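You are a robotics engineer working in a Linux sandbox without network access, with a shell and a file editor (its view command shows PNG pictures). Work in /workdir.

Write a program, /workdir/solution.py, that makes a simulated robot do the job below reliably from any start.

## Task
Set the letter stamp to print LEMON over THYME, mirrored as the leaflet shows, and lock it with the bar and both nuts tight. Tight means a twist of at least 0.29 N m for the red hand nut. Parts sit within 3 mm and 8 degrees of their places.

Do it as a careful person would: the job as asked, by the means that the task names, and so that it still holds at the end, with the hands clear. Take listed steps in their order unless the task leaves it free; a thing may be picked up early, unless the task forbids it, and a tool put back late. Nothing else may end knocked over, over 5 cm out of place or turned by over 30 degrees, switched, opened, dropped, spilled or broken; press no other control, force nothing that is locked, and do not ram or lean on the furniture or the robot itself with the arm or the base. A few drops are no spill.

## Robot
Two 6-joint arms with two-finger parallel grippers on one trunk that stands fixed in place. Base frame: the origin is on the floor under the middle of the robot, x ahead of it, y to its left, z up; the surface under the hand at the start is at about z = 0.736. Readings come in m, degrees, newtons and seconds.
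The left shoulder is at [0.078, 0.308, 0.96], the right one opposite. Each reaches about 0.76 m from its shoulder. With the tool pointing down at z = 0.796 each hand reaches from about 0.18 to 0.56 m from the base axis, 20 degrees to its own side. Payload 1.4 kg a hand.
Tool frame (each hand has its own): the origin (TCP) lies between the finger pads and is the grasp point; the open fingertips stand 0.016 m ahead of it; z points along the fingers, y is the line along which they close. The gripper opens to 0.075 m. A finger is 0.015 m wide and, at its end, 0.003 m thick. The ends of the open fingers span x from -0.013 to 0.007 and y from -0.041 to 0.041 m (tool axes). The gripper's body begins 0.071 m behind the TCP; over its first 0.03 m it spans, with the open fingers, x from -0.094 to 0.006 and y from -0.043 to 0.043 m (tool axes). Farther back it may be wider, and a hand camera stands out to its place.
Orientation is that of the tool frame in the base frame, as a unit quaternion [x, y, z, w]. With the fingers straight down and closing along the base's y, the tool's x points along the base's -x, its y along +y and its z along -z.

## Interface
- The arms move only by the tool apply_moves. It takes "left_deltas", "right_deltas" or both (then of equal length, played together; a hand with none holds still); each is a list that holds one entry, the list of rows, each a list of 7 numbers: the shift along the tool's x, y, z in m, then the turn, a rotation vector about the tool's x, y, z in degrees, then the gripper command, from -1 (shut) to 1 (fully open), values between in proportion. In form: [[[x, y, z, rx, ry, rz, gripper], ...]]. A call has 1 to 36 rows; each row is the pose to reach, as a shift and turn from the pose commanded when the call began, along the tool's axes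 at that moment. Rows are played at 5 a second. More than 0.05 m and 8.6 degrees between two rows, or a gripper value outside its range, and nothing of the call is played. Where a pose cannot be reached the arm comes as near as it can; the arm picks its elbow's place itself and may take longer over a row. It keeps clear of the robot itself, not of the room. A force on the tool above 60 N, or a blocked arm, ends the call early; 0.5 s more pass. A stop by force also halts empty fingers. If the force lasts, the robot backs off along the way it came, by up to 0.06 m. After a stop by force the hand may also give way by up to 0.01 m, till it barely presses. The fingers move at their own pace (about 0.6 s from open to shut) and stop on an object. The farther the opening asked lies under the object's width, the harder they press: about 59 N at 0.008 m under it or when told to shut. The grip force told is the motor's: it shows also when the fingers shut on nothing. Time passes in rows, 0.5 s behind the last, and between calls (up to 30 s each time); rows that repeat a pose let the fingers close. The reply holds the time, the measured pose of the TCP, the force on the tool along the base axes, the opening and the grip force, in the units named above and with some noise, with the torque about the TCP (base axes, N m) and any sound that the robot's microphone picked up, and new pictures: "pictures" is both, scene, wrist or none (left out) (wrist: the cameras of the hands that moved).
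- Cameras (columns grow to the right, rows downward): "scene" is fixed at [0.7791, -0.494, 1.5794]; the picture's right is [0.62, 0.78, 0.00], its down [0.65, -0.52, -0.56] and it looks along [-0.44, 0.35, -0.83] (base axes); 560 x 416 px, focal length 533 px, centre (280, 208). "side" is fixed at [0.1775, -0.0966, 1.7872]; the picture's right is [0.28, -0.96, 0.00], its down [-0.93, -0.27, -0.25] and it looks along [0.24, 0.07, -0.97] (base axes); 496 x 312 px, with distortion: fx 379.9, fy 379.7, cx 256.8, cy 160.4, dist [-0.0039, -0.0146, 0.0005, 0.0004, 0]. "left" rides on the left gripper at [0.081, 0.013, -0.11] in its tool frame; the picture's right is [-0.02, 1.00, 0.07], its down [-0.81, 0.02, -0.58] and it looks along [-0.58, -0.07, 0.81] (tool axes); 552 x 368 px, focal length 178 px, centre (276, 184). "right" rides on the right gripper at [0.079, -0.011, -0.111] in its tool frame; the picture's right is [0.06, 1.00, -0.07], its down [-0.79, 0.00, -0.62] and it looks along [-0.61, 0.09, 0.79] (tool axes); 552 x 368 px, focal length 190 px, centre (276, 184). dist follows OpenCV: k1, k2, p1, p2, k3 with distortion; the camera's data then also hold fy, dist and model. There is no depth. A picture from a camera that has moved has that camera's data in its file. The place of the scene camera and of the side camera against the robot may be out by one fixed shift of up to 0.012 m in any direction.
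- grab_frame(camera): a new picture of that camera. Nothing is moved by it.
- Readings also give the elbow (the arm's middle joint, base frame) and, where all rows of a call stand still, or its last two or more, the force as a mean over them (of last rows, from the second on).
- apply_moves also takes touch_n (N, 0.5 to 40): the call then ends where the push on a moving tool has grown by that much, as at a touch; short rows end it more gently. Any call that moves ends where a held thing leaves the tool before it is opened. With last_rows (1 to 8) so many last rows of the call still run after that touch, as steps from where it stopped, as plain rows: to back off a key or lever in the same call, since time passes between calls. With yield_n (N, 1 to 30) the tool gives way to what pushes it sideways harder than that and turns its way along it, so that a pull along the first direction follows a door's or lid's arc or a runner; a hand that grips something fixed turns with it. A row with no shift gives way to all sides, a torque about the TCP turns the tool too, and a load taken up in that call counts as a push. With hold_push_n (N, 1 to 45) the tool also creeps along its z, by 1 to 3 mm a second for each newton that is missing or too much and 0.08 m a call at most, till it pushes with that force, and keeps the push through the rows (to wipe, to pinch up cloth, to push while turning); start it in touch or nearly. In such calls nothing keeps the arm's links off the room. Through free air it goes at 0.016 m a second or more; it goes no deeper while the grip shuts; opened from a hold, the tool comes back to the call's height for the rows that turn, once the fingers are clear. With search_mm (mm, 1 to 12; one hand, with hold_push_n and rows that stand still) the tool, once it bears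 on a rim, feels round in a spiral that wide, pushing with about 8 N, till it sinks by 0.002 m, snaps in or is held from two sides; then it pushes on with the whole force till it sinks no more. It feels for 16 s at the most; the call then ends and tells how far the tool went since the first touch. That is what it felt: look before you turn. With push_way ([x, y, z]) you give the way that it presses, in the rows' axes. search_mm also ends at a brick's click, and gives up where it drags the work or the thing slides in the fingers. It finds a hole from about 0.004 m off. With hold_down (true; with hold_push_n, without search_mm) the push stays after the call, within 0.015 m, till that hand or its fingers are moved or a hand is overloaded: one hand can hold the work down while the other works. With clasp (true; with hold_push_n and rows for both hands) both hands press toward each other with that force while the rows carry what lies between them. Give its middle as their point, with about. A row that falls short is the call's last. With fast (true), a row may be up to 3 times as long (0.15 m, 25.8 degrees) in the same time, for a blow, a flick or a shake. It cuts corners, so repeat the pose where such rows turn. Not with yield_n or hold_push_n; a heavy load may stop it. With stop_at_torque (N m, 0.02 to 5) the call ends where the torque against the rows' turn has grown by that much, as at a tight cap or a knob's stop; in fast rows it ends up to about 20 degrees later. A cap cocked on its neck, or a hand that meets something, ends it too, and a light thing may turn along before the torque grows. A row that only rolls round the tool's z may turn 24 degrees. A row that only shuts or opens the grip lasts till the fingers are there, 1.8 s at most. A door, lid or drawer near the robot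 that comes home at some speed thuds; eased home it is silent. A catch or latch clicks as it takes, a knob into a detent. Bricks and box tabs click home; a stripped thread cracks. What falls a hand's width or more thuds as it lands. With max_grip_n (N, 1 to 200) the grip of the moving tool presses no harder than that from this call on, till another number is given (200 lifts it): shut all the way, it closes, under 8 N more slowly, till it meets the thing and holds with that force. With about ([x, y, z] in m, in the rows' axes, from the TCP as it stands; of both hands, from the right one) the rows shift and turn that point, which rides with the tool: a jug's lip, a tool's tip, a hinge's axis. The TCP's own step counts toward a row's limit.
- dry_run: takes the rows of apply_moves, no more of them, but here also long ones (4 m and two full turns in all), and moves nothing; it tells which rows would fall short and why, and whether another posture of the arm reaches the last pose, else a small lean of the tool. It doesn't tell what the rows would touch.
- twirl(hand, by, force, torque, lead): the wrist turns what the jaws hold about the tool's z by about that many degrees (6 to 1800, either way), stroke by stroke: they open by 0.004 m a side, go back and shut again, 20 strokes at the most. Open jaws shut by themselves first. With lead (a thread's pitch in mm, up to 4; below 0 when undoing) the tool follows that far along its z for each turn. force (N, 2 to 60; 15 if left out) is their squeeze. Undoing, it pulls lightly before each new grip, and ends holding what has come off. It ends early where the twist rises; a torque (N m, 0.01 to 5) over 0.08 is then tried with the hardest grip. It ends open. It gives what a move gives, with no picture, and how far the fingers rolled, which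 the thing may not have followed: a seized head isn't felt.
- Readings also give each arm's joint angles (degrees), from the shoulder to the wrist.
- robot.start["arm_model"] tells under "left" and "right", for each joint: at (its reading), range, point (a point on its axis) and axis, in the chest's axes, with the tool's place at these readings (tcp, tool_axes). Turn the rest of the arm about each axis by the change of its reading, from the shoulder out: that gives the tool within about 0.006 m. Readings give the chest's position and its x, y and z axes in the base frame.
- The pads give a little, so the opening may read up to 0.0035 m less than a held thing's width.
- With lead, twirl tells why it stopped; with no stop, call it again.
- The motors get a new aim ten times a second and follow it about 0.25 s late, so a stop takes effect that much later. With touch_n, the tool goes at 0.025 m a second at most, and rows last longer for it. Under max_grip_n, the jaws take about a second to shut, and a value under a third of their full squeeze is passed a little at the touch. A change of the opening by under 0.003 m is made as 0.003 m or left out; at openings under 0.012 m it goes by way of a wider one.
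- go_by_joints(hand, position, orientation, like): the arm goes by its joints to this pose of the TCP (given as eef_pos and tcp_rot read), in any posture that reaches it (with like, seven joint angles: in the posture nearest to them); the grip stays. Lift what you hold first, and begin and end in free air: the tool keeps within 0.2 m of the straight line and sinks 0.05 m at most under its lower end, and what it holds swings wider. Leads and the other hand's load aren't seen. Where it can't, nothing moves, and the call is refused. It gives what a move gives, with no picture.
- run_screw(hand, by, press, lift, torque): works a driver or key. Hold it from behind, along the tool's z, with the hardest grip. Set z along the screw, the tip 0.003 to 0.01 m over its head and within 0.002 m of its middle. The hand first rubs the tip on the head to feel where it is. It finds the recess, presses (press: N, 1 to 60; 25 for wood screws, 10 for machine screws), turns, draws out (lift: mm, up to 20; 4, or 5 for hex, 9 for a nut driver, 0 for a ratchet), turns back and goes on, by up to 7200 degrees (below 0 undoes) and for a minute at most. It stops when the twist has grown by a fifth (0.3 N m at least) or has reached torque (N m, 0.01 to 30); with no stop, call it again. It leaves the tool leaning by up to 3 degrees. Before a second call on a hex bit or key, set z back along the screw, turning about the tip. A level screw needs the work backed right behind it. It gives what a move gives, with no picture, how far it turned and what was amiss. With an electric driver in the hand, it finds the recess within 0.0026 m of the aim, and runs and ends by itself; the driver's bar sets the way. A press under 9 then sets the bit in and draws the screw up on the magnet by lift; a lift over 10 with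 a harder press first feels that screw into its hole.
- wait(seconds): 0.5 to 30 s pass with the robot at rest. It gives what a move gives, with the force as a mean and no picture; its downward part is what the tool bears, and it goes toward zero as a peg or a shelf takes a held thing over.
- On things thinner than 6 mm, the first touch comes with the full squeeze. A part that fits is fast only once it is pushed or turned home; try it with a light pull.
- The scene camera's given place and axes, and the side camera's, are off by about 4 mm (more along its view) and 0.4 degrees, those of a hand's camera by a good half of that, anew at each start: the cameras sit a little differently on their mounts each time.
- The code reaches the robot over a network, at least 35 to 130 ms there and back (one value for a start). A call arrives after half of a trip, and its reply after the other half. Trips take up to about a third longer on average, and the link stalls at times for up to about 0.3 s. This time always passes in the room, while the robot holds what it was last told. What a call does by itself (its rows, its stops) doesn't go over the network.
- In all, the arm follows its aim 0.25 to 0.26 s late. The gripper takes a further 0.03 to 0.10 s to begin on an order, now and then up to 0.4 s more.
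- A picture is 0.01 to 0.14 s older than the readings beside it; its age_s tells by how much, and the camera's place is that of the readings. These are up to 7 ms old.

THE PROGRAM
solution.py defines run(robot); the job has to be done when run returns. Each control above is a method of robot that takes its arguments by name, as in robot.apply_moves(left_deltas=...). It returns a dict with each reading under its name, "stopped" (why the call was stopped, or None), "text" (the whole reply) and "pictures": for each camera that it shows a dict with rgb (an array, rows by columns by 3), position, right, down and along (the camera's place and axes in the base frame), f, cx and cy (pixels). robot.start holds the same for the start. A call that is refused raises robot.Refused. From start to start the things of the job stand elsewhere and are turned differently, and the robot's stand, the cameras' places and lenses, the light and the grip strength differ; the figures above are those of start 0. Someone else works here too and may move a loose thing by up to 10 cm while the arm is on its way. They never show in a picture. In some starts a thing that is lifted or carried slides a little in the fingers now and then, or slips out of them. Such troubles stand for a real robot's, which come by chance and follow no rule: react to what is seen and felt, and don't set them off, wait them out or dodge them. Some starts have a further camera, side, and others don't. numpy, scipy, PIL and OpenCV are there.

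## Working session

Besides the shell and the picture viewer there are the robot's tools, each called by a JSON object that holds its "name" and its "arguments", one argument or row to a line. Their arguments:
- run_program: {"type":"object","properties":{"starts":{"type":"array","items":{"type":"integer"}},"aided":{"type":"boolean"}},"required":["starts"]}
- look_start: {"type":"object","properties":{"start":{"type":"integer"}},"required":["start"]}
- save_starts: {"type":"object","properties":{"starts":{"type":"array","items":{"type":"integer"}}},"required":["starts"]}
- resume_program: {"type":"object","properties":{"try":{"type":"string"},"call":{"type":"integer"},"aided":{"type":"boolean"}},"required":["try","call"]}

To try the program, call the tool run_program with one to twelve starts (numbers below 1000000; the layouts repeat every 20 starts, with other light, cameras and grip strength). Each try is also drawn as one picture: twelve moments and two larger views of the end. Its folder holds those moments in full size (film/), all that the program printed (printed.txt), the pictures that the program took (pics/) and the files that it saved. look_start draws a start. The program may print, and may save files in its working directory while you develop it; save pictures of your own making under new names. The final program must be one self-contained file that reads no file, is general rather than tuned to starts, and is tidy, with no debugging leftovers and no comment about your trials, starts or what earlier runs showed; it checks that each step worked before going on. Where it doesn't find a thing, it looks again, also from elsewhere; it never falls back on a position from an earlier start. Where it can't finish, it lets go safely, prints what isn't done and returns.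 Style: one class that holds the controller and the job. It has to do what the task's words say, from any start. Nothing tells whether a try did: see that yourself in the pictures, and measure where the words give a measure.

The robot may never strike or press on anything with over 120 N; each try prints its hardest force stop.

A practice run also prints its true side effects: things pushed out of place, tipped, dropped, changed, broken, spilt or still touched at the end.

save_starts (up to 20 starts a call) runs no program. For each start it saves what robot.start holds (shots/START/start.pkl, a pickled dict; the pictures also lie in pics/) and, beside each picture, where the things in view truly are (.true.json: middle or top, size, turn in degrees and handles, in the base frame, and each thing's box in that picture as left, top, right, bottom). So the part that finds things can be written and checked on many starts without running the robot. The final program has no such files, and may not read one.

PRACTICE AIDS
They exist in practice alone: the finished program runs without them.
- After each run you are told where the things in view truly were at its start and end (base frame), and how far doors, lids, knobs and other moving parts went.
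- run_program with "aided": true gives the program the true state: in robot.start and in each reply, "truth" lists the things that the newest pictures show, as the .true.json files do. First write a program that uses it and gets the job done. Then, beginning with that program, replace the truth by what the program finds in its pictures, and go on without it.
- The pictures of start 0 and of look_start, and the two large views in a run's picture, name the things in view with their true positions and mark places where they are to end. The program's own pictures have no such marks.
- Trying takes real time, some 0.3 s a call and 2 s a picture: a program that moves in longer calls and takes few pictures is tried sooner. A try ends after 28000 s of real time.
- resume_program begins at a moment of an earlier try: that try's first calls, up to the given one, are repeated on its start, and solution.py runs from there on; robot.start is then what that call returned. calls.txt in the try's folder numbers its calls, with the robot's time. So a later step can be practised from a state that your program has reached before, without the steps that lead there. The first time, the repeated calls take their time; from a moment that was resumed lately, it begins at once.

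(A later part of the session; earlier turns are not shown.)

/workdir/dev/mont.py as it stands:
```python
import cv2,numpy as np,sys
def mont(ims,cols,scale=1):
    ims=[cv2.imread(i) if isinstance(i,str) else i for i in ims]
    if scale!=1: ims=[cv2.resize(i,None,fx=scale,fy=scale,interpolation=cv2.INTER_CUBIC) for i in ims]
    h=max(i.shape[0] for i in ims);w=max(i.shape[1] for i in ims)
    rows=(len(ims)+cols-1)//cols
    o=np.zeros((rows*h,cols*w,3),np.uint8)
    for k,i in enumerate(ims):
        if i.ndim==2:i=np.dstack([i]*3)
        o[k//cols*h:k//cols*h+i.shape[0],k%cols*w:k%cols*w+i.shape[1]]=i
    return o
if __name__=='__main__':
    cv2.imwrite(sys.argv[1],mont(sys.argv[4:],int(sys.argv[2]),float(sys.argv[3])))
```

{"name": "run_program", "arguments": {
  "starts": [0],
  "aided": true
}}

```text
start 0: the program ran to its end; ended at 88 s after 83 calls; force stops 0; side effects: none; picture: runs/003_start0/film.png
truly, at the start (base frame, m): letter stamp block middle [0.448, -0.168, 0.759], turned 13.0 degrees; letter l block middle [0.328, -0.05, 0.752], turned 63.0 degrees; letter e block middle [0.446, 0.005, 0.752], turned -38.0 degrees; letter m block middle [0.471, -0.073, 0.752], turned 161.0 degrees; letter o block middle [0.52, -0.031, 0.752], turned 110.0 degrees; letter n block middle [0.423, 0.264, 0.756], turned 131.0 degrees; letter t block middle [0.41, -0.036, 0.752], turned -160.0 degrees; letter h block middle [0.328, 0.016, 0.752], turned -36.0 degrees; letter y block middle [0.556, 0.106, 0.752], turned -44.0 degrees; letter m block middle [0.509, -0.432, 0.752], turned -114.0 degrees; letter e block middle [0.339, -0.328, 0.752], turned 88.0 degrees; brass lock bar middle [0.266, -0.101, 0.74], turned -86.0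 degrees; red hand nut middle [0.418, 0.339, 0.742], turned 141.0 degrees; red hand nut middle [0.277, -0.267, 0.742], turned 25.0 degrees; short type mat middle [0.446, -0.315, 0.738], turned -90.0 degrees; letter r block middle [0.48, 0.185, 0.756], turned -88.0 degrees
truly, at the end (base frame, m): letter stamp block middle [0.448, -0.168, 0.759], turned 13.0 degrees; letter l block middle [0.328, -0.05, 0.752], turned 63.0 degrees; letter e block middle [0.446, 0.005, 0.752], turned -38.0 degrees; letter m block middle [0.471, -0.073, 0.752], turned 161.0 degrees; letter o block middle [0.52, -0.031, 0.752], turned 110.0 degrees; letter n block middle [0.423, 0.264, 0.756], turned 131.0 degrees; letter t block middle [0.41, -0.036, 0.752], turned -160.0 degrees; letter h block middle [0.328, 0.016, 0.752], turned -36.0 degrees; letter y block middle [0.556, 0.106, 0.752], turned -44.0 degrees; letter m block middle [0.509, -0.432, 0.752], turned -114.0 degrees; letter e block middle [0.339, -0.328, 0.752], turned 88.0 degrees; brass lock bar middle [0.266, -0.101, 0.74], turned -86.0 degrees; red hand nut middle [0.418, 0.339, 0.742], turned 141.0 degrees; red hand nut middle [0.277, -0.267, 0.742], turned 25.0 degrees; letter a block middle [0.41, 0.135, 0.756], turned -95.0 degrees; long type mat middle [0.445, 0.16, 0.738], turned -90.0 degrees
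.4, -2.2, -0.2] op 0.026 0.1 
63 small right t 54.3 cmd [ 448. -168.  818.] err [0.4 1.1 0.9] [ 0.4 -0.1 -0. ] F [-9.2, -3.3, 0.4] op 0.026 0.0 
64 small right t 55.1 cmd [ 448. -168.  819.] err [0.6 0.7 0.4] [ 0.4 -0.1 -0.1] F [-5.6, -1.6, -0.3] op 0.026 0.0 
65 small right t 55.9 cmd [ 448. -168.  820.] err [ 0.8  0.5 -0.1] [ 0.4 -0.1 -0.1] F [-6.2, -1.3, -0.4] op 0.026 0.0 
66 stamp right t 59.5 cmd [ 448. -168.  820.] err [-3.9  0.  -1.9] [0.1 0.7 1.4] F [1.6, -0.1, -1.5] op 0.0748 0.0 
67  right t 62.5 cmd [ 448. -168.  820.] err [1.  3.1 0.8] [ 0.3 -0.3 -1.7] F [-9.2, -2.9, -0.8] op 0.0748 0.0 
68 stamp right t 65.5 cmd [ 448. -168.  820.] err [-3.9 -0.5 -1.8] [-0.3  0.9 -1.9] F [7.4, 3.0, -2.0] op 0.0748 0.1 
69 e right t 67.5 cmd [ 339. -328.  810.] err [-3.2 -0.3 -0.2] [-0.1  1.1 -0.8] F [4.0, 0.0, -1.6] op 0.0748 0.1 
70 e right t 68.5 cmd [ 339. -328.  775.] err [-3.4 -1.1  1.6] [-0.1  0.9 -0.4] F [0.0, 0.1, 2.5] op 0.0748 0.0 
71 e right t 71.6 cmd [ 339. -328.  775.] err [ 0.7 -1.5  0.3] [-0.  -0.2  1.7] F [-4.6, 1.1, 2.6] op 0.0748 0.0 
72 e right t 73.0 cmd [ 380. -328.  775.] err [-10.   -0.9  -5.1] [-0.7  3.2  0. ] F [4.4, 0.3, -3.6] op 0.0748 0.0 
73 e right t 74.0 cmd [ 410. -328.  775.] err [-6.7 -1.1 -2.4] [-0.5  2.1  0.2] F [-1.0, 0.3, 4.1] op 0.0748 0.0 
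74  right t 75.2 cmd [ 410. -328.  850.] err [ 6.  -3.2  1. ] [-0.7 -1.6  0.1] F [-0.1, 1.1, -4.1] op 0.0748 0.0 
75 leaf right t 77.7 cmd [ 620. -200.  860.] err [3.  1.2 3.9] [ 0.4 -0.9  0.8] F [-8.4, -2.5, 0.6] op 0.0748 0.0 
76  right t 80.6 cmd [ 300. -267.  850.] err [ 3.1 -0.6 -0.7] [-0.6 -0.5 -0.7] F [5.1, 2.3, -1.8] op 0.0748 0.1 
77 nut right t 81.8 cmd [ 300. -267.  775.] err [-4.9 -0.8  4.4] [-0.5  1.1 -0.5] F [-0.9, 0.7, 2.6] op 0.0748 0.2 
78  right t 82.8 cmd [ 300. -267.  820.] err [ 3.8 -0.4 -2. ] [-0.3 -1.  -0.5] F [0.1, 1.3, -1.9] op 0.0748 0.1 
79  right t 84.6 cmd [ 280. -100.  820.] err [ 2.1 -1.3  0.2] [ 0.2 -0.6  1.1] F [-4.3, -3.6, 0.4] op 0.0748 0.0 
80 bar right t 85.4 cmd [ 280. -100.  790.] err [-3.9 -5.   4. ] [-0.8  0.8  0.3] F [-0.1, -0.7, 2.8] op 0.0748 0.1 
81  right t 86.2 cmd [ 280. -100.  820.] err [ 4.   0.8 -2. ] [ 0.5 -0.8  0.3] F [0.8, 0.9, -3.1] op 0.0748 0.1 
82 many right t 88.0 cmd [420. -20. 810.] err [5.8 3.7 0.2] [ 1.2 -1.7 -1.5] F [-7.9, -5.6, 1.1] op 0.0748 0.1 
right hand would fall short: row 1 (row 1: the arm can't take that pose from this posture; short by 0.271 m and 0.0 degrees; no clear posture reaches the last pose from here)
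```

```bash
cd /workdir; ls runs/003_start0 runs/003_start0/pics | tr '\n' ' '; head -c 6000 runs/003_start0/printed.txt | cut -c1-260 | head -70; tail -3 runs/003_start0/calls.txt | cut -c1-300
```

```text
runs/003_start0: calls.txt film film.png log.pkl pics printed.txt solution.py  runs/003_start0/pics: 000_left.json 000_left.png 000_right.json 000_right.png 000_scene.json 000_scene.png 000_side.json 000_side.png 001_right.json 001_right.png 002_right.json 002_right.png 003_right.json 003_right.png 004_right.json 004_right.png 004_scene.json 004_scene.png 005_right.json 005_right.png 074_right.json 074_right.png 077_right.json 077_right.png 079_right.json 079_right.png 080_right.json 080_right.png 081_right.json 081_right.png 083_right.json 083_right.png 084_right.json 084_right.png 084_scene.json 084_scene.png 086_right.json 086_right.png 089_right.json 089_right.png 092_right.json 092_right.png 095_right.json 095_right.png 1 stamp right t 2.0 cmd [ 448. -168.  860.] err [-1.2  0.9  0.9] [ 0.6 -0.3 -0.7] F [-8.4, -2.6, 0.0] op 0.0752 0.1 
t: 2.0
left_eef_pos: [0.2858, 0.4184, 0.958]
left_tcp_rot: [-0.004, 1.0, 0.003, -0.006]
left_ft_force: [-0.4, 0.3, -0.4]
left_torque: [0.0, -0.01, -0.01]
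left_opening: 0.0752
left_grasp_force: 0.0
left_joint angles: [-23.4, 5.6, 0.0, 103.8, 71.1, 90.6, -23.0]
left_elbow: [0.1019, 0.3181, 1.2231]
right_eef_pos: [0.4468, -0.1671, 0.8609]
right_tcp_rot: [-0.107, 0.994, 0.005, 0.003]
right_ft_force: [-8.4, -2.6, 0.0]
right_torque: [0.02, 0.01, -0.04]
right_opening: 0.0752
right_grasp_force: 0.1
right_joint angles: [18.2, 44.0, 0.0, 70.9, 64.7, 89.6, 5.9]
right_elbow: [0.2529, -0.2369, 1.15]
right joints allow a turn about the tool's z of: [110.0, -120.0]
chest position: [0.0002, 0.0001, 0.9601]
chest axes: [[1.0, 0.0, 0.0], [0.0, 1.0, 0.0], [0.0, 0.0, 1.0]]
dict_keys(['stopped', 'text', 't', 'left_eef_pos', 'left_tcp_rot', 'left_ft_force', 'left_torque', 'left_opening', 'left_grasp_force', 'left_joint angles', 'left_elbow', 'right_eef_pos', 'right_tcp_rot', 'right_ft_force', 'right_torque', 'right_opening', 'righ
2 stamp right t 3.0 cmd [ 448. -168.  820.] err [-3.3  0.9  3.5] [ 0.3  0.7 -0.6] F [-0.7, 0.3, 2.3] op 0.0752 0.1 
3 shut right t 4.8 cmd [ 448. -168.  820.] err [-2.3  2.2  0.3] [ 0.2  0.3 -0.4] F [5.2, 2.5, 0.9] op 0.0 39.2 
4 half right t 6.9 cmd [ 448. -168.  820.] err [-2.6  2.1  0.2] [ 0.2  0.4 -0.5] F [-0.1, -0.2, 0.8] op 0.026 0.0 
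taken
dict_keys(['stopped', 'text', 'taken', 'truth', 'pictures'])
6 small right t 7.9 cmd [ 449. -168.  820.] err [-1.1  0.9  1.3] [ 0.3  0.  -0.5] F [-8.1, -1.1, 0.2] op 0.026 0.1 
7 small right t 8.7 cmd [ 450. -168.  820.] err [-0.2  1.2  1.3] [ 0.4 -0.2 -0.5] F [-8.7, -2.4, 0.1] op 0.026 0.1 
8 small right t 9.6 cmd [ 451. -168.  820.] err [0.4 1.5 1.7] [ 0.4 -0.3 -0.4] F [-8.7, -3.6, 1.1] op 0.026 0.1 
9 small right t 10.3 cmd [ 452. -168.  820.] err [0.3 2.2 1.5] [ 0.4 -0.4 -0.4] F [-9.7, -2.9, -0.4] op 0.026 0.0 
10 small right t 11.2 cmd [ 453. -168.  820.] err [0.4 2.  1.8] [ 0.4 -0.4 -0.4] F [-10.4, -2.6, 1.3] op 0.026 0.2 
11 small right t 12.1 cmd [ 454. -168.  820.] err [0.  2.3 0.6] [ 0.4 -0.3 -0.4] F [-9.8, -2.2, 0.1] op 0.026 0.1 
12 small right t 12.8 cmd [ 453. -168.  820.] err [1.1 2.4 0.8] [ 0.4 -0.4 -0.4] F [2.6, 2.2, 1.8] op 0.026 0.0 
13 small right t 13.7 cmd [ 452. -168.  820.] err [1.4 2.2 0.6] [ 0.4 -0.2 -0.4] F [3.1, 0.8, 1.0] op 0.026 0.1 
14 small right t 14.5 cmd [ 451. -168.  820.] err [ 0.6  1.7 -0.3] [ 0.3  0.  -0.4] F [4.8, 1.5, 0.6] op 0.026 0.1 
15 small right t 15.3 cmd [ 450. -168.  820.] err [-0.8  1.3 -2.2] [ 0.2  0.5 -0.4] F [7.6, 2.8, -1.3] op 0.026 0.0 
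16 small right t 16.1 cmd [ 449. -168.  820.] err [-1.5  0.9 -1.6] [ 0.   0.6 -0.3] F [9.2, 3.6, -1.3] op 0.026 0.0 
17 small right t 16.9 cmd [ 448. -168.  820.] err [-1.8  0.8 -1.6] [ 0.   0.6 -0.3] F [9.4, 3.1, -1.6] op 0.026 0.1 
18 small right t 17.7 cmd [ 447. -168.  820.] err [-1.7  0.5 -1.6] [ 0.   0.6 -0.3] F [9.1, 3.6, -1.3] op 0.026 0.1 
19 small right t 18.5 cmd [ 446. -168.  820.] err [-2.7  0.4 -2.5] [ 0.   0.8 -0.3] F [8.8, 2.9, -2.3] op 0.026 0.1 
20 small right t 19.3 cmd [ 445. -168.  820.] err [-2.5  0.7 -2.5] [ 0.   0.7 -0.1] F [8.8, 2.9, -1.7] op 0.026 0.0 
21 small right t 20.1 cmd [ 444. -168.  820.] err [-2.1  0.9 -2.2] [ 0.   0.7 -0.1] F [8.4, 2.0, -1.9] op 0.026 0.2 
22 small right t 20.9 cmd [ 445. -168.  820.] err [-2.3  0.6 -1.8] [ 0.   0.6 -0.1] F [-1.2, -1.3, -2.1] op 0.026 0.1 
23 small right t 21.8 cmd [ 446. -168.  820.] err [-2.9  0.7 -1.7] [ 0.   0.6 -0.1] F [-2.3, -1.6, -1.7] op 0.026 0.1 
24 small right t 22.6 cmd [ 447. -168.  820.] err [-2.9  0.5 -1.2] [ 0.2  0.4 -0.1] F [-3.3, -0.6, -1.7] op 0.026 0.0 
25 small right t 23.4 cmd [ 448. -168.  820.] err [-0.1  1.5  1. ] [ 0.4 -0.2 -0.3] F [-8.6, -3.4, -0.2] op 0.026 0.0 
26 small right t 24.2 cmd [ 448. -167.  820.] err [-0.2  0.9  0.7] [ 0.4 -0.2 -0.1] F [-8.5, -2.6, 0.1] op 0.026 0.0 
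27 small right t 25.0 cmd [ 448. -166.  820.] err [-0.3  0.4  0.7] [ 0.4 -0.2 -0.1] F [-8.5, -3.2, 0.8] op 0.026 0.0 
28 small right t 25.8 cmd [ 448. -165.  820.] err [0.7 0.6 1. ] [ 0.4 -0.3 -0.1] F [-8.5, -3.8, 0.0] op 0.026 0.0 
29 small right t 26.6 cmd [ 448. -164.  820.] err [1.1 1.4 1. ] [ 0.4 -0.3  0.1] F [-8.9, -2.5, 1.1] op 0.026 0.0 
30 small right t 27.4 cmd [ 448. -163.  820.] err [0.7 1.  1.1] [ 0.4 -0.3  0.2] F [-8.0, -3.5, 1.5] op 0.026 0.0 
31 small right t 28.2 cmd [ 448. -162.  820.] err [1.1 0.2 1.1] [ 0.4 -0.3  0.2] F [-9.7, -3.9, 1.1] op 0.026 0.1 
32 small right t 29.0 cmd [ 448. -163.  820.] err [0.9 1.7 1.1] [ 0.4 -0.3  0.3] F [-2.4, -1.1, 0.2] op 0.026 0.0 
33 small right t 29.8 cmd [ 448. -164.  820.] err [0.9 2.5 1.1] [ 0.4 -0.3  0.3] F [-2.8, -0.7, 1.4] op 0.026 0.0 
34 small right t 30.6 cmd [ 448. -165.  820.] err [1.3 2.3 1.3] [ 0.4 -0.3  0.1] F [1.1, 1.2, 1.5] op 0.026 0.0 
35 small right t 31.4 cmd [ 448. -166.  820.] err [1.1 2.2 0.5] [ 0.4 -0.2 -0. ] F [2.1, 1.6, 1.8] op 0.026 0.1 
36 small right t 32.4 cmd [ 448. -167.  820.] err [-0.7  1.6 -0.5] [ 0.3  0.  -0.1] F [3.6, 2.8, 0.9] op 0.026 0.0 
37 small right t 33.1 cmd [ 448. -168.  820.] err [-0.9  1.6 -0.9] [ 0.2  0.1 -0.1] F [6.0, 2.7, -1.1] op 0.026 0.1 
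38 small right t 34.0 cmd [ 448. -169.  820.] err [-2.   1.  -1.8] [ 0.2  0.5 -0.4] F [6.7, 3.3, -0.6] op 0.026 0.1 
39 small right t 34.8 cmd [ 448. -170.  820.] err [-1.9  0.9 -1.8] [ 0.1  0.5 -0.4] F [7.6, 3.2, -0.9] op 0.026 0.0 
40 small right t 35.6 cmd [ 448. -171.  820.] err [-1.7  1.1 -1.9] [ 0.1  0.5 -0.4] F [0.6, 0.6, -2.2] op 0.026 0.1 
41 small right t 36.4 cmd [ 448. -172.  820.] err [-2.4  0.5 -2.4] [ 0.   0.7 -0.5] F [8.4, 3.1, -1.1] op 0.026 0.1 
42 small right t 37.2 cmd [ 448. -171.  820.] err [-2.6  0.  -2.3] [ 0.   0.7 -0.4] F [5.1, 1.3, -1.3] op 0.02
81 86.2 s apply_moves
82 88.0 s apply_moves
83 88.1 s dry_run
```

```bash
cd /workdir && P=runs/003_start0/pics; python3 dev/mont.py dev/a.png 3 1.15 $P/{002,003,004,074,079,080,081,083,084,089,092,095}_right.png; grep -n small runs/003_start0/printed.txt | tail -22 | cut -c1-120
```

```text
66:44 small right t 38.8 cmd [ 448. -169.  820.] err [-1.7 -0.2 -1.4] [ 0.2  0.5 -0.3] F [-0.3, -0.6, -1.3] op 0.026 0.1
67:45 small right t 39.6 cmd [ 448. -168.  820.] err [-0.8  0.1 -1.3] [ 0.2  0.3 -0.1] F [-4.0, -2.2, -1.4] op 0.026 0.1
68:46 small right t 40.4 cmd [ 448. -168.  821.] err [-0.8  0.  -2. ] [ 0.2  0.3 -0.1] F [-0.2, 0.1, -1.1] op 0.026 0.1 
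69:47 small right t 41.2 cmd [ 448. -168.  822.] err [-0.8  0.  -2.9] [ 0.2  0.3 -0.1] F [0.5, 0.4, -2.6] op 0.026 0.2 
70:48 small right t 42.0 cmd [ 448. -168.  823.] err [-0.8  0.1 -3.5] [ 0.2  0.3 -0.1] F [0.0, -0.8, -3.8] op 0.026 0.0 
71:49 small right t 43.0 cmd [ 448. -168.  824.] err [-0.9  0.5 -3.7] [ 0.3  0.2 -0. ] F [3.1, 0.8, -2.5] op 0.026 0.0 
72:50 small right t 43.8 cmd [ 448. -168.  825.] err [-0.1  1.2 -3.7] [ 0.3  0.2 -0. ] F [0.0, -0.3, -3.8] op 0.026 0.1 
73:51 small right t 44.5 cmd [ 448. -168.  826.] err [-0.8  1.1 -3.8] [ 0.2  0.3 -0. ] F [0.1, 0.7, -3.9] op 0.026 0.1 
74:52 small right t 45.4 cmd [ 448. -168.  825.] err [ 0.6  1.  -2. ] [ 0.2  0.  -0. ] F [-1.3, -1.2, -2.4] op 0.026 0.2
75:53 small right t 46.2 cmd [ 448. -168.  824.] err [ 0.2  0.8 -1.4] [ 0.2  0.1 -0. ] F [3.5, 1.2, -1.6] op 0.026 0.0 
76:54 small right t 47.0 cmd [ 448. -168.  823.] err [ 0.2  0.7 -0.4] [ 0.2  0.1 -0.1] F [1.0, 1.0, -1.5] op 0.026 0.1 
77:55 small right t 47.8 cmd [ 448. -168.  822.] err [-0.6  0.7 -0.4] [ 0.3  0.3 -0. ] F [5.0, 2.1, 1.0] op 0.026 0.0 
78:56 small right t 48.6 cmd [ 448. -168.  821.] err [-0.7  0.8  0.6] [ 0.3  0.3 -0. ] F [-0.3, -0.3, -1.1] op 0.026 0.0
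79:57 small right t 49.4 cmd [ 448. -168.  820.] err [-0.9  0.8  1.2] [ 0.3  0.3 -0. ] F [3.9, 0.8, 0.9] op 0.026 0.0 
80:58 small right t 50.2 cmd [ 448. -168.  819.] err [-1.2  0.5  1.3] [ 0.2  0.4 -0. ] F [2.8, 1.2, 1.0] op 0.026 0.1 
81:59 small right t 51.1 cmd [ 448. -168.  818.] err [-1.7  0.5  1.4] [ 0.2  0.4 -0. ] F [3.1, 0.3, 0.6] op 0.026 0.0 
82:60 small right t 51.9 cmd [ 448. -168.  817.] err [-1.2  0.9  2.1] [ 0.3  0.3 -0. ] F [-0.7, -0.8, 2.3] op 0.026 0.0 
83:61 small right t 52.7 cmd [ 448. -168.  816.] err [-1.1  1.1  2.2] [ 0.3  0.2 -0. ] F [1.2, -0.1, 2.3] op 0.026 0.1 
84:62 small right t 53.5 cmd [ 448. -168.  817.] err [-0.1  1.1  1.6] [ 0.3  0.  -0. ] F [-9.4, -2.2, -0.2] op 0.026 0.1
85:63 small right t 54.3 cmd [ 448. -168.  818.] err [0.4 1.1 0.9] [ 0.4 -0.1 -0. ] F [-9.2, -3.3, 0.4] op 0.026 0.0 
86:64 small right t 55.1 cmd [ 448. -168.  819.] err [0.6 0.7 0.4] [ 0.4 -0.1 -0.1] F [-5.6, -1.6, -0.3] op 0.026 0.0 
87:65 small right t 55.9 cmd [ 448. -168.  820.] err [ 0.8  0.5 -0.1] [ 0.4 -0.1 -0.1] F [-6.2, -1.3, -0.4] op 0.026 0.0
```

View /workdir/dev/a.png

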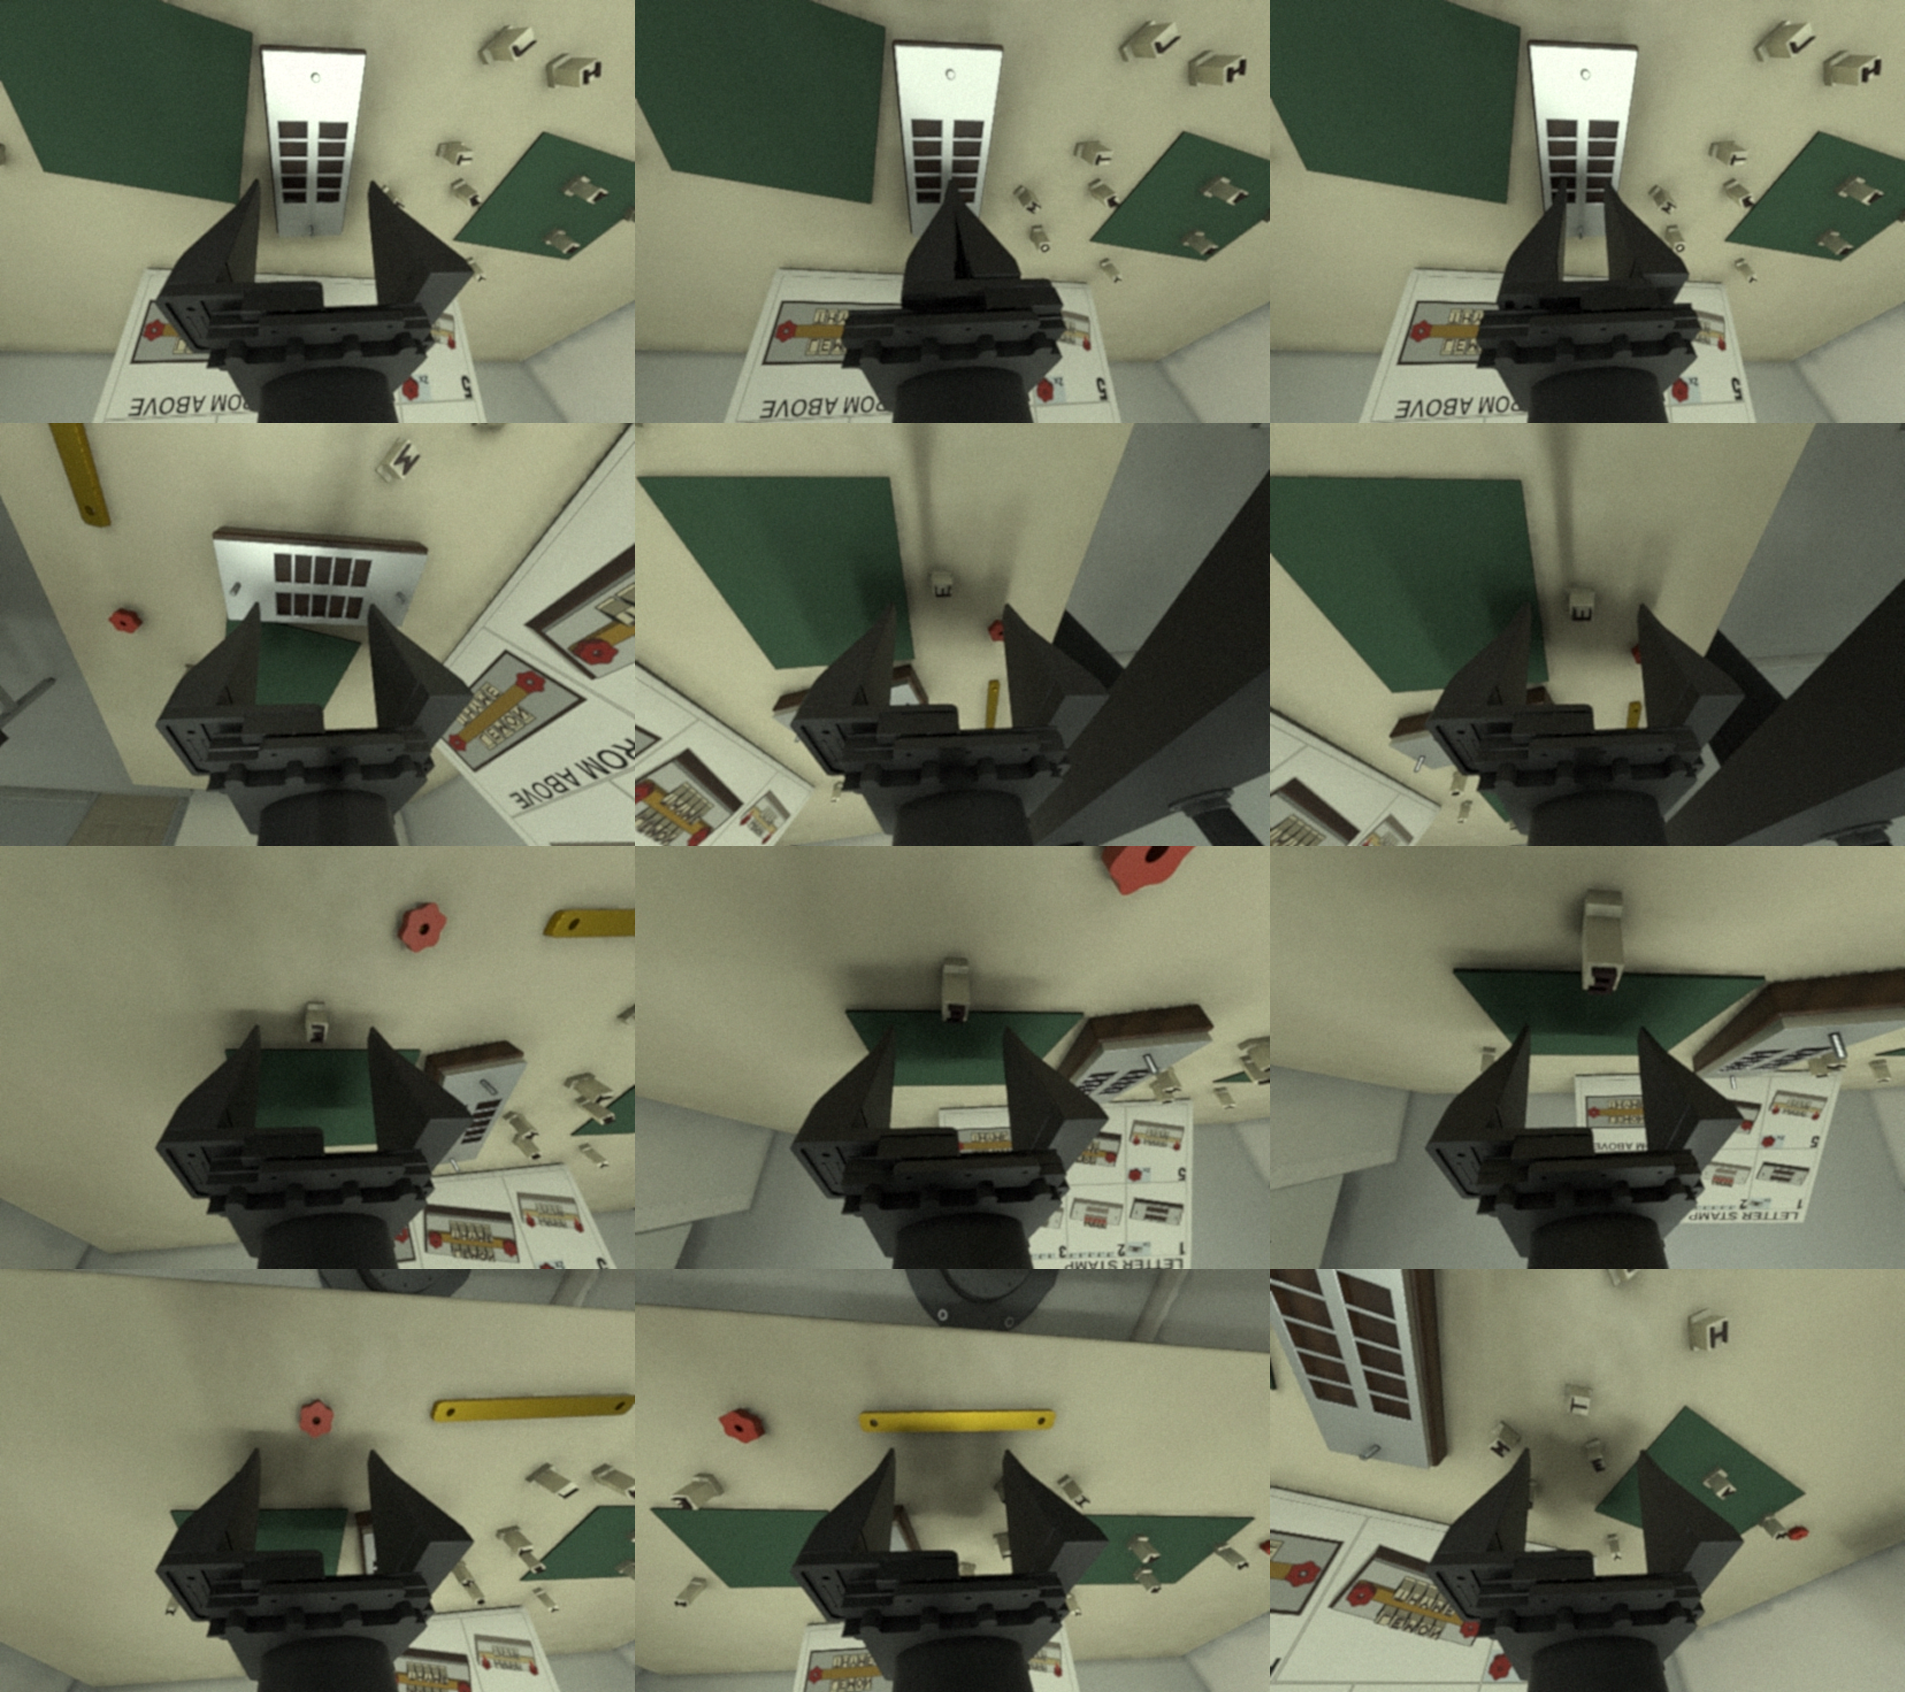

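```bash
cd /workdir && cat > dev/crop.py <<'E'
import cv2,sys,numpy as np
sys.path.append('/workdir/dev')
from mont import mont
def crop(f,x,y,r,size=400,norm=True):
    im=cv2.imread(f) if isinstance(f,str) else f
    k=size/(2*r)
    o=cv2.warpAffine(im,np.array([[k,0,size/2-k*x],[0,k,size/2-k*y]]),(size,size),flags=cv2.INTER_CUBIC)
    if norm:o=np.clip(o*(250/max(1,np.percentile(o,99.5))),0,255).astype(np.uint8)
    return o
E
python3 -c "
import sys;sys.path.append('dev')
from crop import *
P='runs/003_start0/pics/%s_right.png'
cv2.imwrite('dev/a.png',mont([crop(P%'084',289,82,55),crop(P%'083',279,125,40),crop(P%'081',275,153,30),crop(P%'080',271,158,30),crop(P%'074',347,32,32),crop(P%'002',442,40,35),crop(P%'002',500,62,35),crop(P%'095',382,55,30),crop(P%'095',70,60,75),crop(P%'081',368,70,30),crop(P%'084',490,180,40),crop(P%'004',275,190,50)],4))"
```

```text
(no output)
```

View /workdir/dev/a.png

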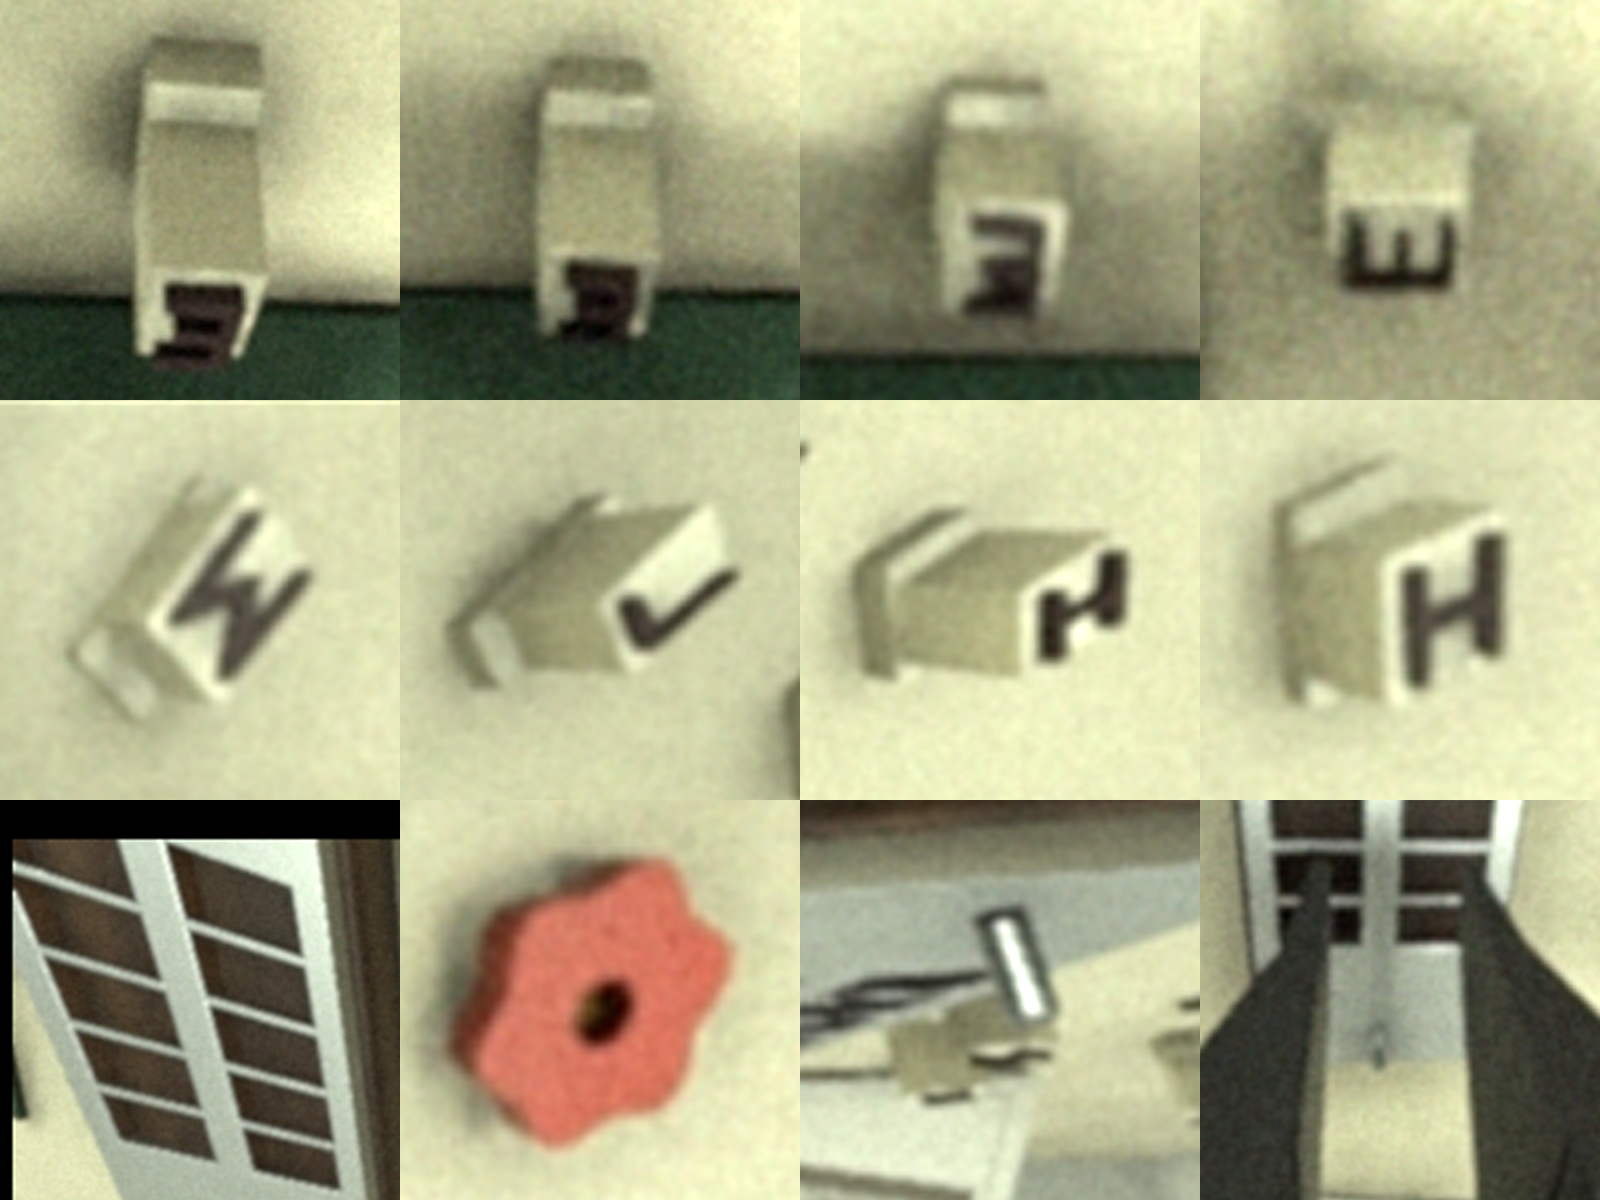

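```bash
cd /workdir && python3 -c "
import pickle,numpy as np
from scipy.spatial.transform import Rotation as Rot
np.set_printoptions(precision=3,suppress=True,linewidth=200)
for s in range(20):
    d=pickle.load(open(f'shots/{s}/start.pkl','rb'))
    o=[]
    for h in('left','right'):
        R=Rot.from_quat(d[h+'_tcp_rot']).as_matrix();p=d['pictures'][h]
        o+=[d['arm_model'][h]['point'][0],R.T@(p['position']-d[h+'_eef_pos']),R.T@p['along'],p['f']]
    print(s,*o,p['rgb'].shape[:2],'dist' in p,'dist' in d['pictures']['scene'],d['chest position'][2],d['right_eef_pos'])
L=pickle.load(open('runs/003_start0/log.pkl','rb'))
print([('truth' in l) for l in L][:12],L[8].get('truth') and str(L[8]['truth'])[:300]);print(L[1]['right_tcp_rot'],L[1]['pictures']['right']['along'],L[1].keys())
"
```

```text
0 [0.06, 0.3, -0.0409] [ 0.082  0.013 -0.11 ] [-0.585 -0.065  0.808] 178.0 [0.06, -0.3, -0.0409] [ 0.079 -0.01  -0.111] [-0.612  0.093  0.785] 190.3 (368, 552) False False 0.9601 [0.3303, -0.2663, 0.9609]
1 [0.06, 0.3, -0.0409] [ 0.081  0.01  -0.109] [-0.616 -0.127  0.778] 166.7 [0.06, -0.3, -0.0409] [ 0.08  -0.011 -0.108] [-0.567  0.036  0.823] 194.8 (368, 552) False False 0.9599 [0.2577, -0.46, 1.008]
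2 [0.06, 0.3, -0.0409] [ 0.081  0.007 -0.11 ] [-0.658 -0.002  0.753] 161.9 [0.06, -0.3, -0.0409] [ 0.088 -0.005 -0.109] [-0.607 -0.     0.794] 194.8 (368, 552) False False 0.9598 [0.3233, -0.0872, 0.9658]
3 [0.06, 0.3, -0.0409] [ 0.08   0.008 -0.111] [-0.578 -0.095  0.81 ] 191.8 [0.06, -0.3, -0.0409] [ 0.085 -0.01  -0.11 ] [-0.626  0.094  0.774] 158.3 (368, 552) False False 0.96 [0.3244, -0.2703, 0.9571]
4 [0.06, 0.3, -0.0409] [ 0.088  0.003 -0.109] [-0.54  -0.111  0.834] 196.7 [0.06, -0.3, -0.0409] [ 0.084 -0.008 -0.111] [-0.66   0.131  0.74 ] 173.4 (368, 552) False False 0.9601 [0.3574, -0.1678, 0.9587]
5 [0.06, 0.3, -0.0409] [ 0.081  0.011 -0.112] [-0.645 -0.078  0.76 ] 194.0 [0.06, -0.3, -0.0409] [ 0.084 -0.011 -0.111] [-0.618  0.046  0.784] 156.8 (368, 552) False False 0.96 [0.341, -0.1991, 0.9658]
6 [0.06, 0.3, -0.0409] [ 0.088  0.009 -0.11 ] [-0.628 -0.017  0.778] 189.1 [0.06, -0.3, -0.0409] [ 0.077 -0.007 -0.107] [-0.658  0.048  0.752] 160.0 (368, 552) False False 0.96 [0.2922, -0.1625, 1.0196]
7 [0.06, 0.3, -0.0409] [ 0.082  0.01  -0.111] [-0.63  -0.116  0.768] 191.6 [0.06, -0.3, -0.0409] [ 0.079 -0.013 -0.11 ] [-0.615  0.038  0.788] 179.3 (368, 552) False False 0.9602 [0.3055, -0.1349, 0.9812]
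8 [0.06, 0.3, -0.0409] [ 0.081  0.005 -0.107] [-0.645 -0.034  0.763] 159.6 [0.06, -0.3, -0.0409] [ 0.085 -0.012 -0.107] [-0.567  0.09   0.819] 191.0 (368, 552) False False 0.96 [0.3113, -0.243, 1.0178]
9 [0.06, 0.3, -0.0409] [ 0.079  0.009 -0.107] [-0.638 -0.114  0.761] 175.9 [0.06, -0.3, -0.0409] [ 0.082 -0.006 -0.109] [-0.584  0.105  0.805] 197.6 (368, 552) False False 0.9601 [0.3448, -0.1925, 0.9622]
10 [0.06, 0.3, -0.0409] [ 0.083  0.014 -0.107] [-0.603 -0.089  0.793] 190.5 [0.06, -0.3, -0.0409] [ 0.081 -0.01  -0.11 ] [-0.63   0.091  0.771] 188.2 (368, 552) False False 0.96 [0.2986, -0.15, 1.0281]
11 [0.06, 0.3, -0.0409] [ 0.086  0.012 -0.108] [-0.593 -0.069  0.802] 171.6 [0.06, -0.3, -0.0409] [ 0.076 -0.008 -0.107] [-0.543  0.011  0.84 ] 195.6 (368, 552) False False 0.96 [0.3089, -0.2459, 0.9682]
12 [0.06, 0.3, -0.0409] [ 0.088  0.014 -0.111] [-0.569 -0.012  0.822] 196.5 [0.06, -0.3, -0.0409] [ 0.085 -0.011 -0.112] [-0.57   0.052  0.82 ] 177.9 (368, 552) False False 0.9601 [0.2877, -0.4175, 0.9655]
13 [0.06, 0.3, -0.0409] [ 0.079  0.002 -0.107] [-0.659 -0.028  0.752] 177.9 [0.06, -0.3, -0.0409] [ 0.076 -0.006 -0.106] [-0.61   0.001  0.792] 177.8 (368, 552) False False 0.96 [0.3056, -0.1374, 1.015]
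14 [0.06, 0.3, -0.0409] [ 0.08   0.01  -0.106] [-0.563 -0.062  0.824] 169.9 [0.06, -0.3, -0.0409] [ 0.084 -0.012 -0.109] [-0.599  0.096  0.795] 167.8 (368, 552) False False 0.96 [0.3192, -0.2322, 0.9607]
15 [0.06, 0.3, -0.0409] [ 0.083  0.004 -0.111] [-0.585 -0.072  0.808] 172.1 [0.06, -0.3, -0.0409] [ 0.086 -0.01  -0.11 ] [-0.681 -0.003  0.733] 190.5 (368, 552) False False 0.96 [0.3075, -0.1309, 0.9629]
16 [0.06, 0.3, -0.0409] [ 0.081  0.007 -0.108] [-0.653 -0.085  0.752] 172.8 [0.06, -0.3, -0.0409] [ 0.08  -0.012 -0.111] [-0.577  0.033  0.816] 158.3 (368, 552) False False 0.96 [0.3111, -0.1208, 0.9581]
17 [0.06, 0.3, -0.0409] [ 0.081  0.002 -0.106] [-0.638 -0.125  0.76 ] 168.9 [0.06, -0.3, -0.0409] [ 0.081 -0.003 -0.106] [-0.568  0.056  0.821] 157.4 (368, 552) False False 0.9599 [0.3275, -0.2709, 0.9748]
18 [0.06, 0.3, -0.0409] [ 0.081  0.01  -0.107] [-0.671 -0.094  0.735] 161.6 [0.06, -0.3, -0.0409] [ 0.087 -0.01  -0.11 ] [-0.64   0.022  0.768] 168.6 (368, 552) False False 0.9601 [0.3126, -0.1177, 1.0011]
19 [0.06, 0.3, -0.0409] [ 0.086  0.004 -0.106] [-0.598 -0.101  0.795] 169.5 [0.06, -0.3, -0.0409] [ 0.078 -0.009 -0.105] [-0.678  0.013  0.735] 166.7 (368, 552) False False 0.9599 [0.318, -0.102, 0.9821]
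[True, True, True, True, True, True, True, True, True, True, True, True] [{'name': 'letter stamp block', 'centre': [0.448, -0.168, 0.759], 'size': [0.167, 0.074, 0.045], 'yaw': 13.0, 'tilt': 0, 'foot_top_z': [0.736, 0.782]}, {'name': 'letter l block', 'centre': [0.328, -0.05, 0.752], 'size': [0.013, 0.022, 0.031], 'yaw': 63.0, 'tilt': 0, 'foot_top_z': [0.736, 0.767]}, {'
[-0.107, 0.994, 0.005, 0.003] [ 0.583  0.229 -0.779] dict_keys(['stopped', 'text', 't', 'left_eef_pos', 'left_tcp_rot', 'left_ft_force', 'left_torque', 'left_opening', 'left_grasp_force', 'left_joint angles', 'left_elbow', 'right_eef_pos', 'right_tcp_rot', 'right_ft_force', 'right_torque', 'right_opening', 'right_grasp_force', 'right_joint angles', 'right_elbow', "right joints allow a turn about the tool's z of", 'chest position', 'chest axes', 'truth', 'pictures', 'tag', 'cmd', 'wall'])
```

```bash
cd /workdir && cat > dev/g1.py <<'E'
import pickle,numpy as np,cv2,sys
from scipy.spatial.transform import Rotation as Rot
from scipy.optimize import least_squares
from scipy.ndimage import map_coordinates
sys.path.append('dev')
from mont import mont
np.set_printoptions(precision=2,suppress=True,linewidth=200)
L=pickle.load(open('runs/003_start0/log.pkl','rb'))
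def cam(p):
    R=np.array([p['right'],p['down'],p['along']]).T;u,_,v=np.linalg.svd(R);return u@v,np.array(p['position'])
def proj(p,R,t,X):
    c=(X-t)@R;return c[...,:2]/c[...,2:]*p['f']+[p['cx']-.5,p['cy']-.5]
ims=[]
Rs=Rot.from_euler('z',13,degrees=True).as_matrix()
for i in (1,2,66,68):
    p=L[i]['pictures']['right'];R,t=cam(p)
    gx,gy=np.meshgrid(np.arange(-440,440)/4000,np.arange(-220,220)/4000)
    X=np.dstack([gx,-gy,0*gx])@Rs.T+[0.448,-0.168,0.765]
    uv=proj(p,R,t,X).astype(np.float32)
    im=cv2.remap(p['rgb'][...,::-1],uv[...,0],uv[...,1],cv2.INTER_CUBIC)
    ims.append(im)
cv2.imwrite('dev/a.png',mont(ims,2))
E
python3 dev/g1.py
```

```text
(no output)
```

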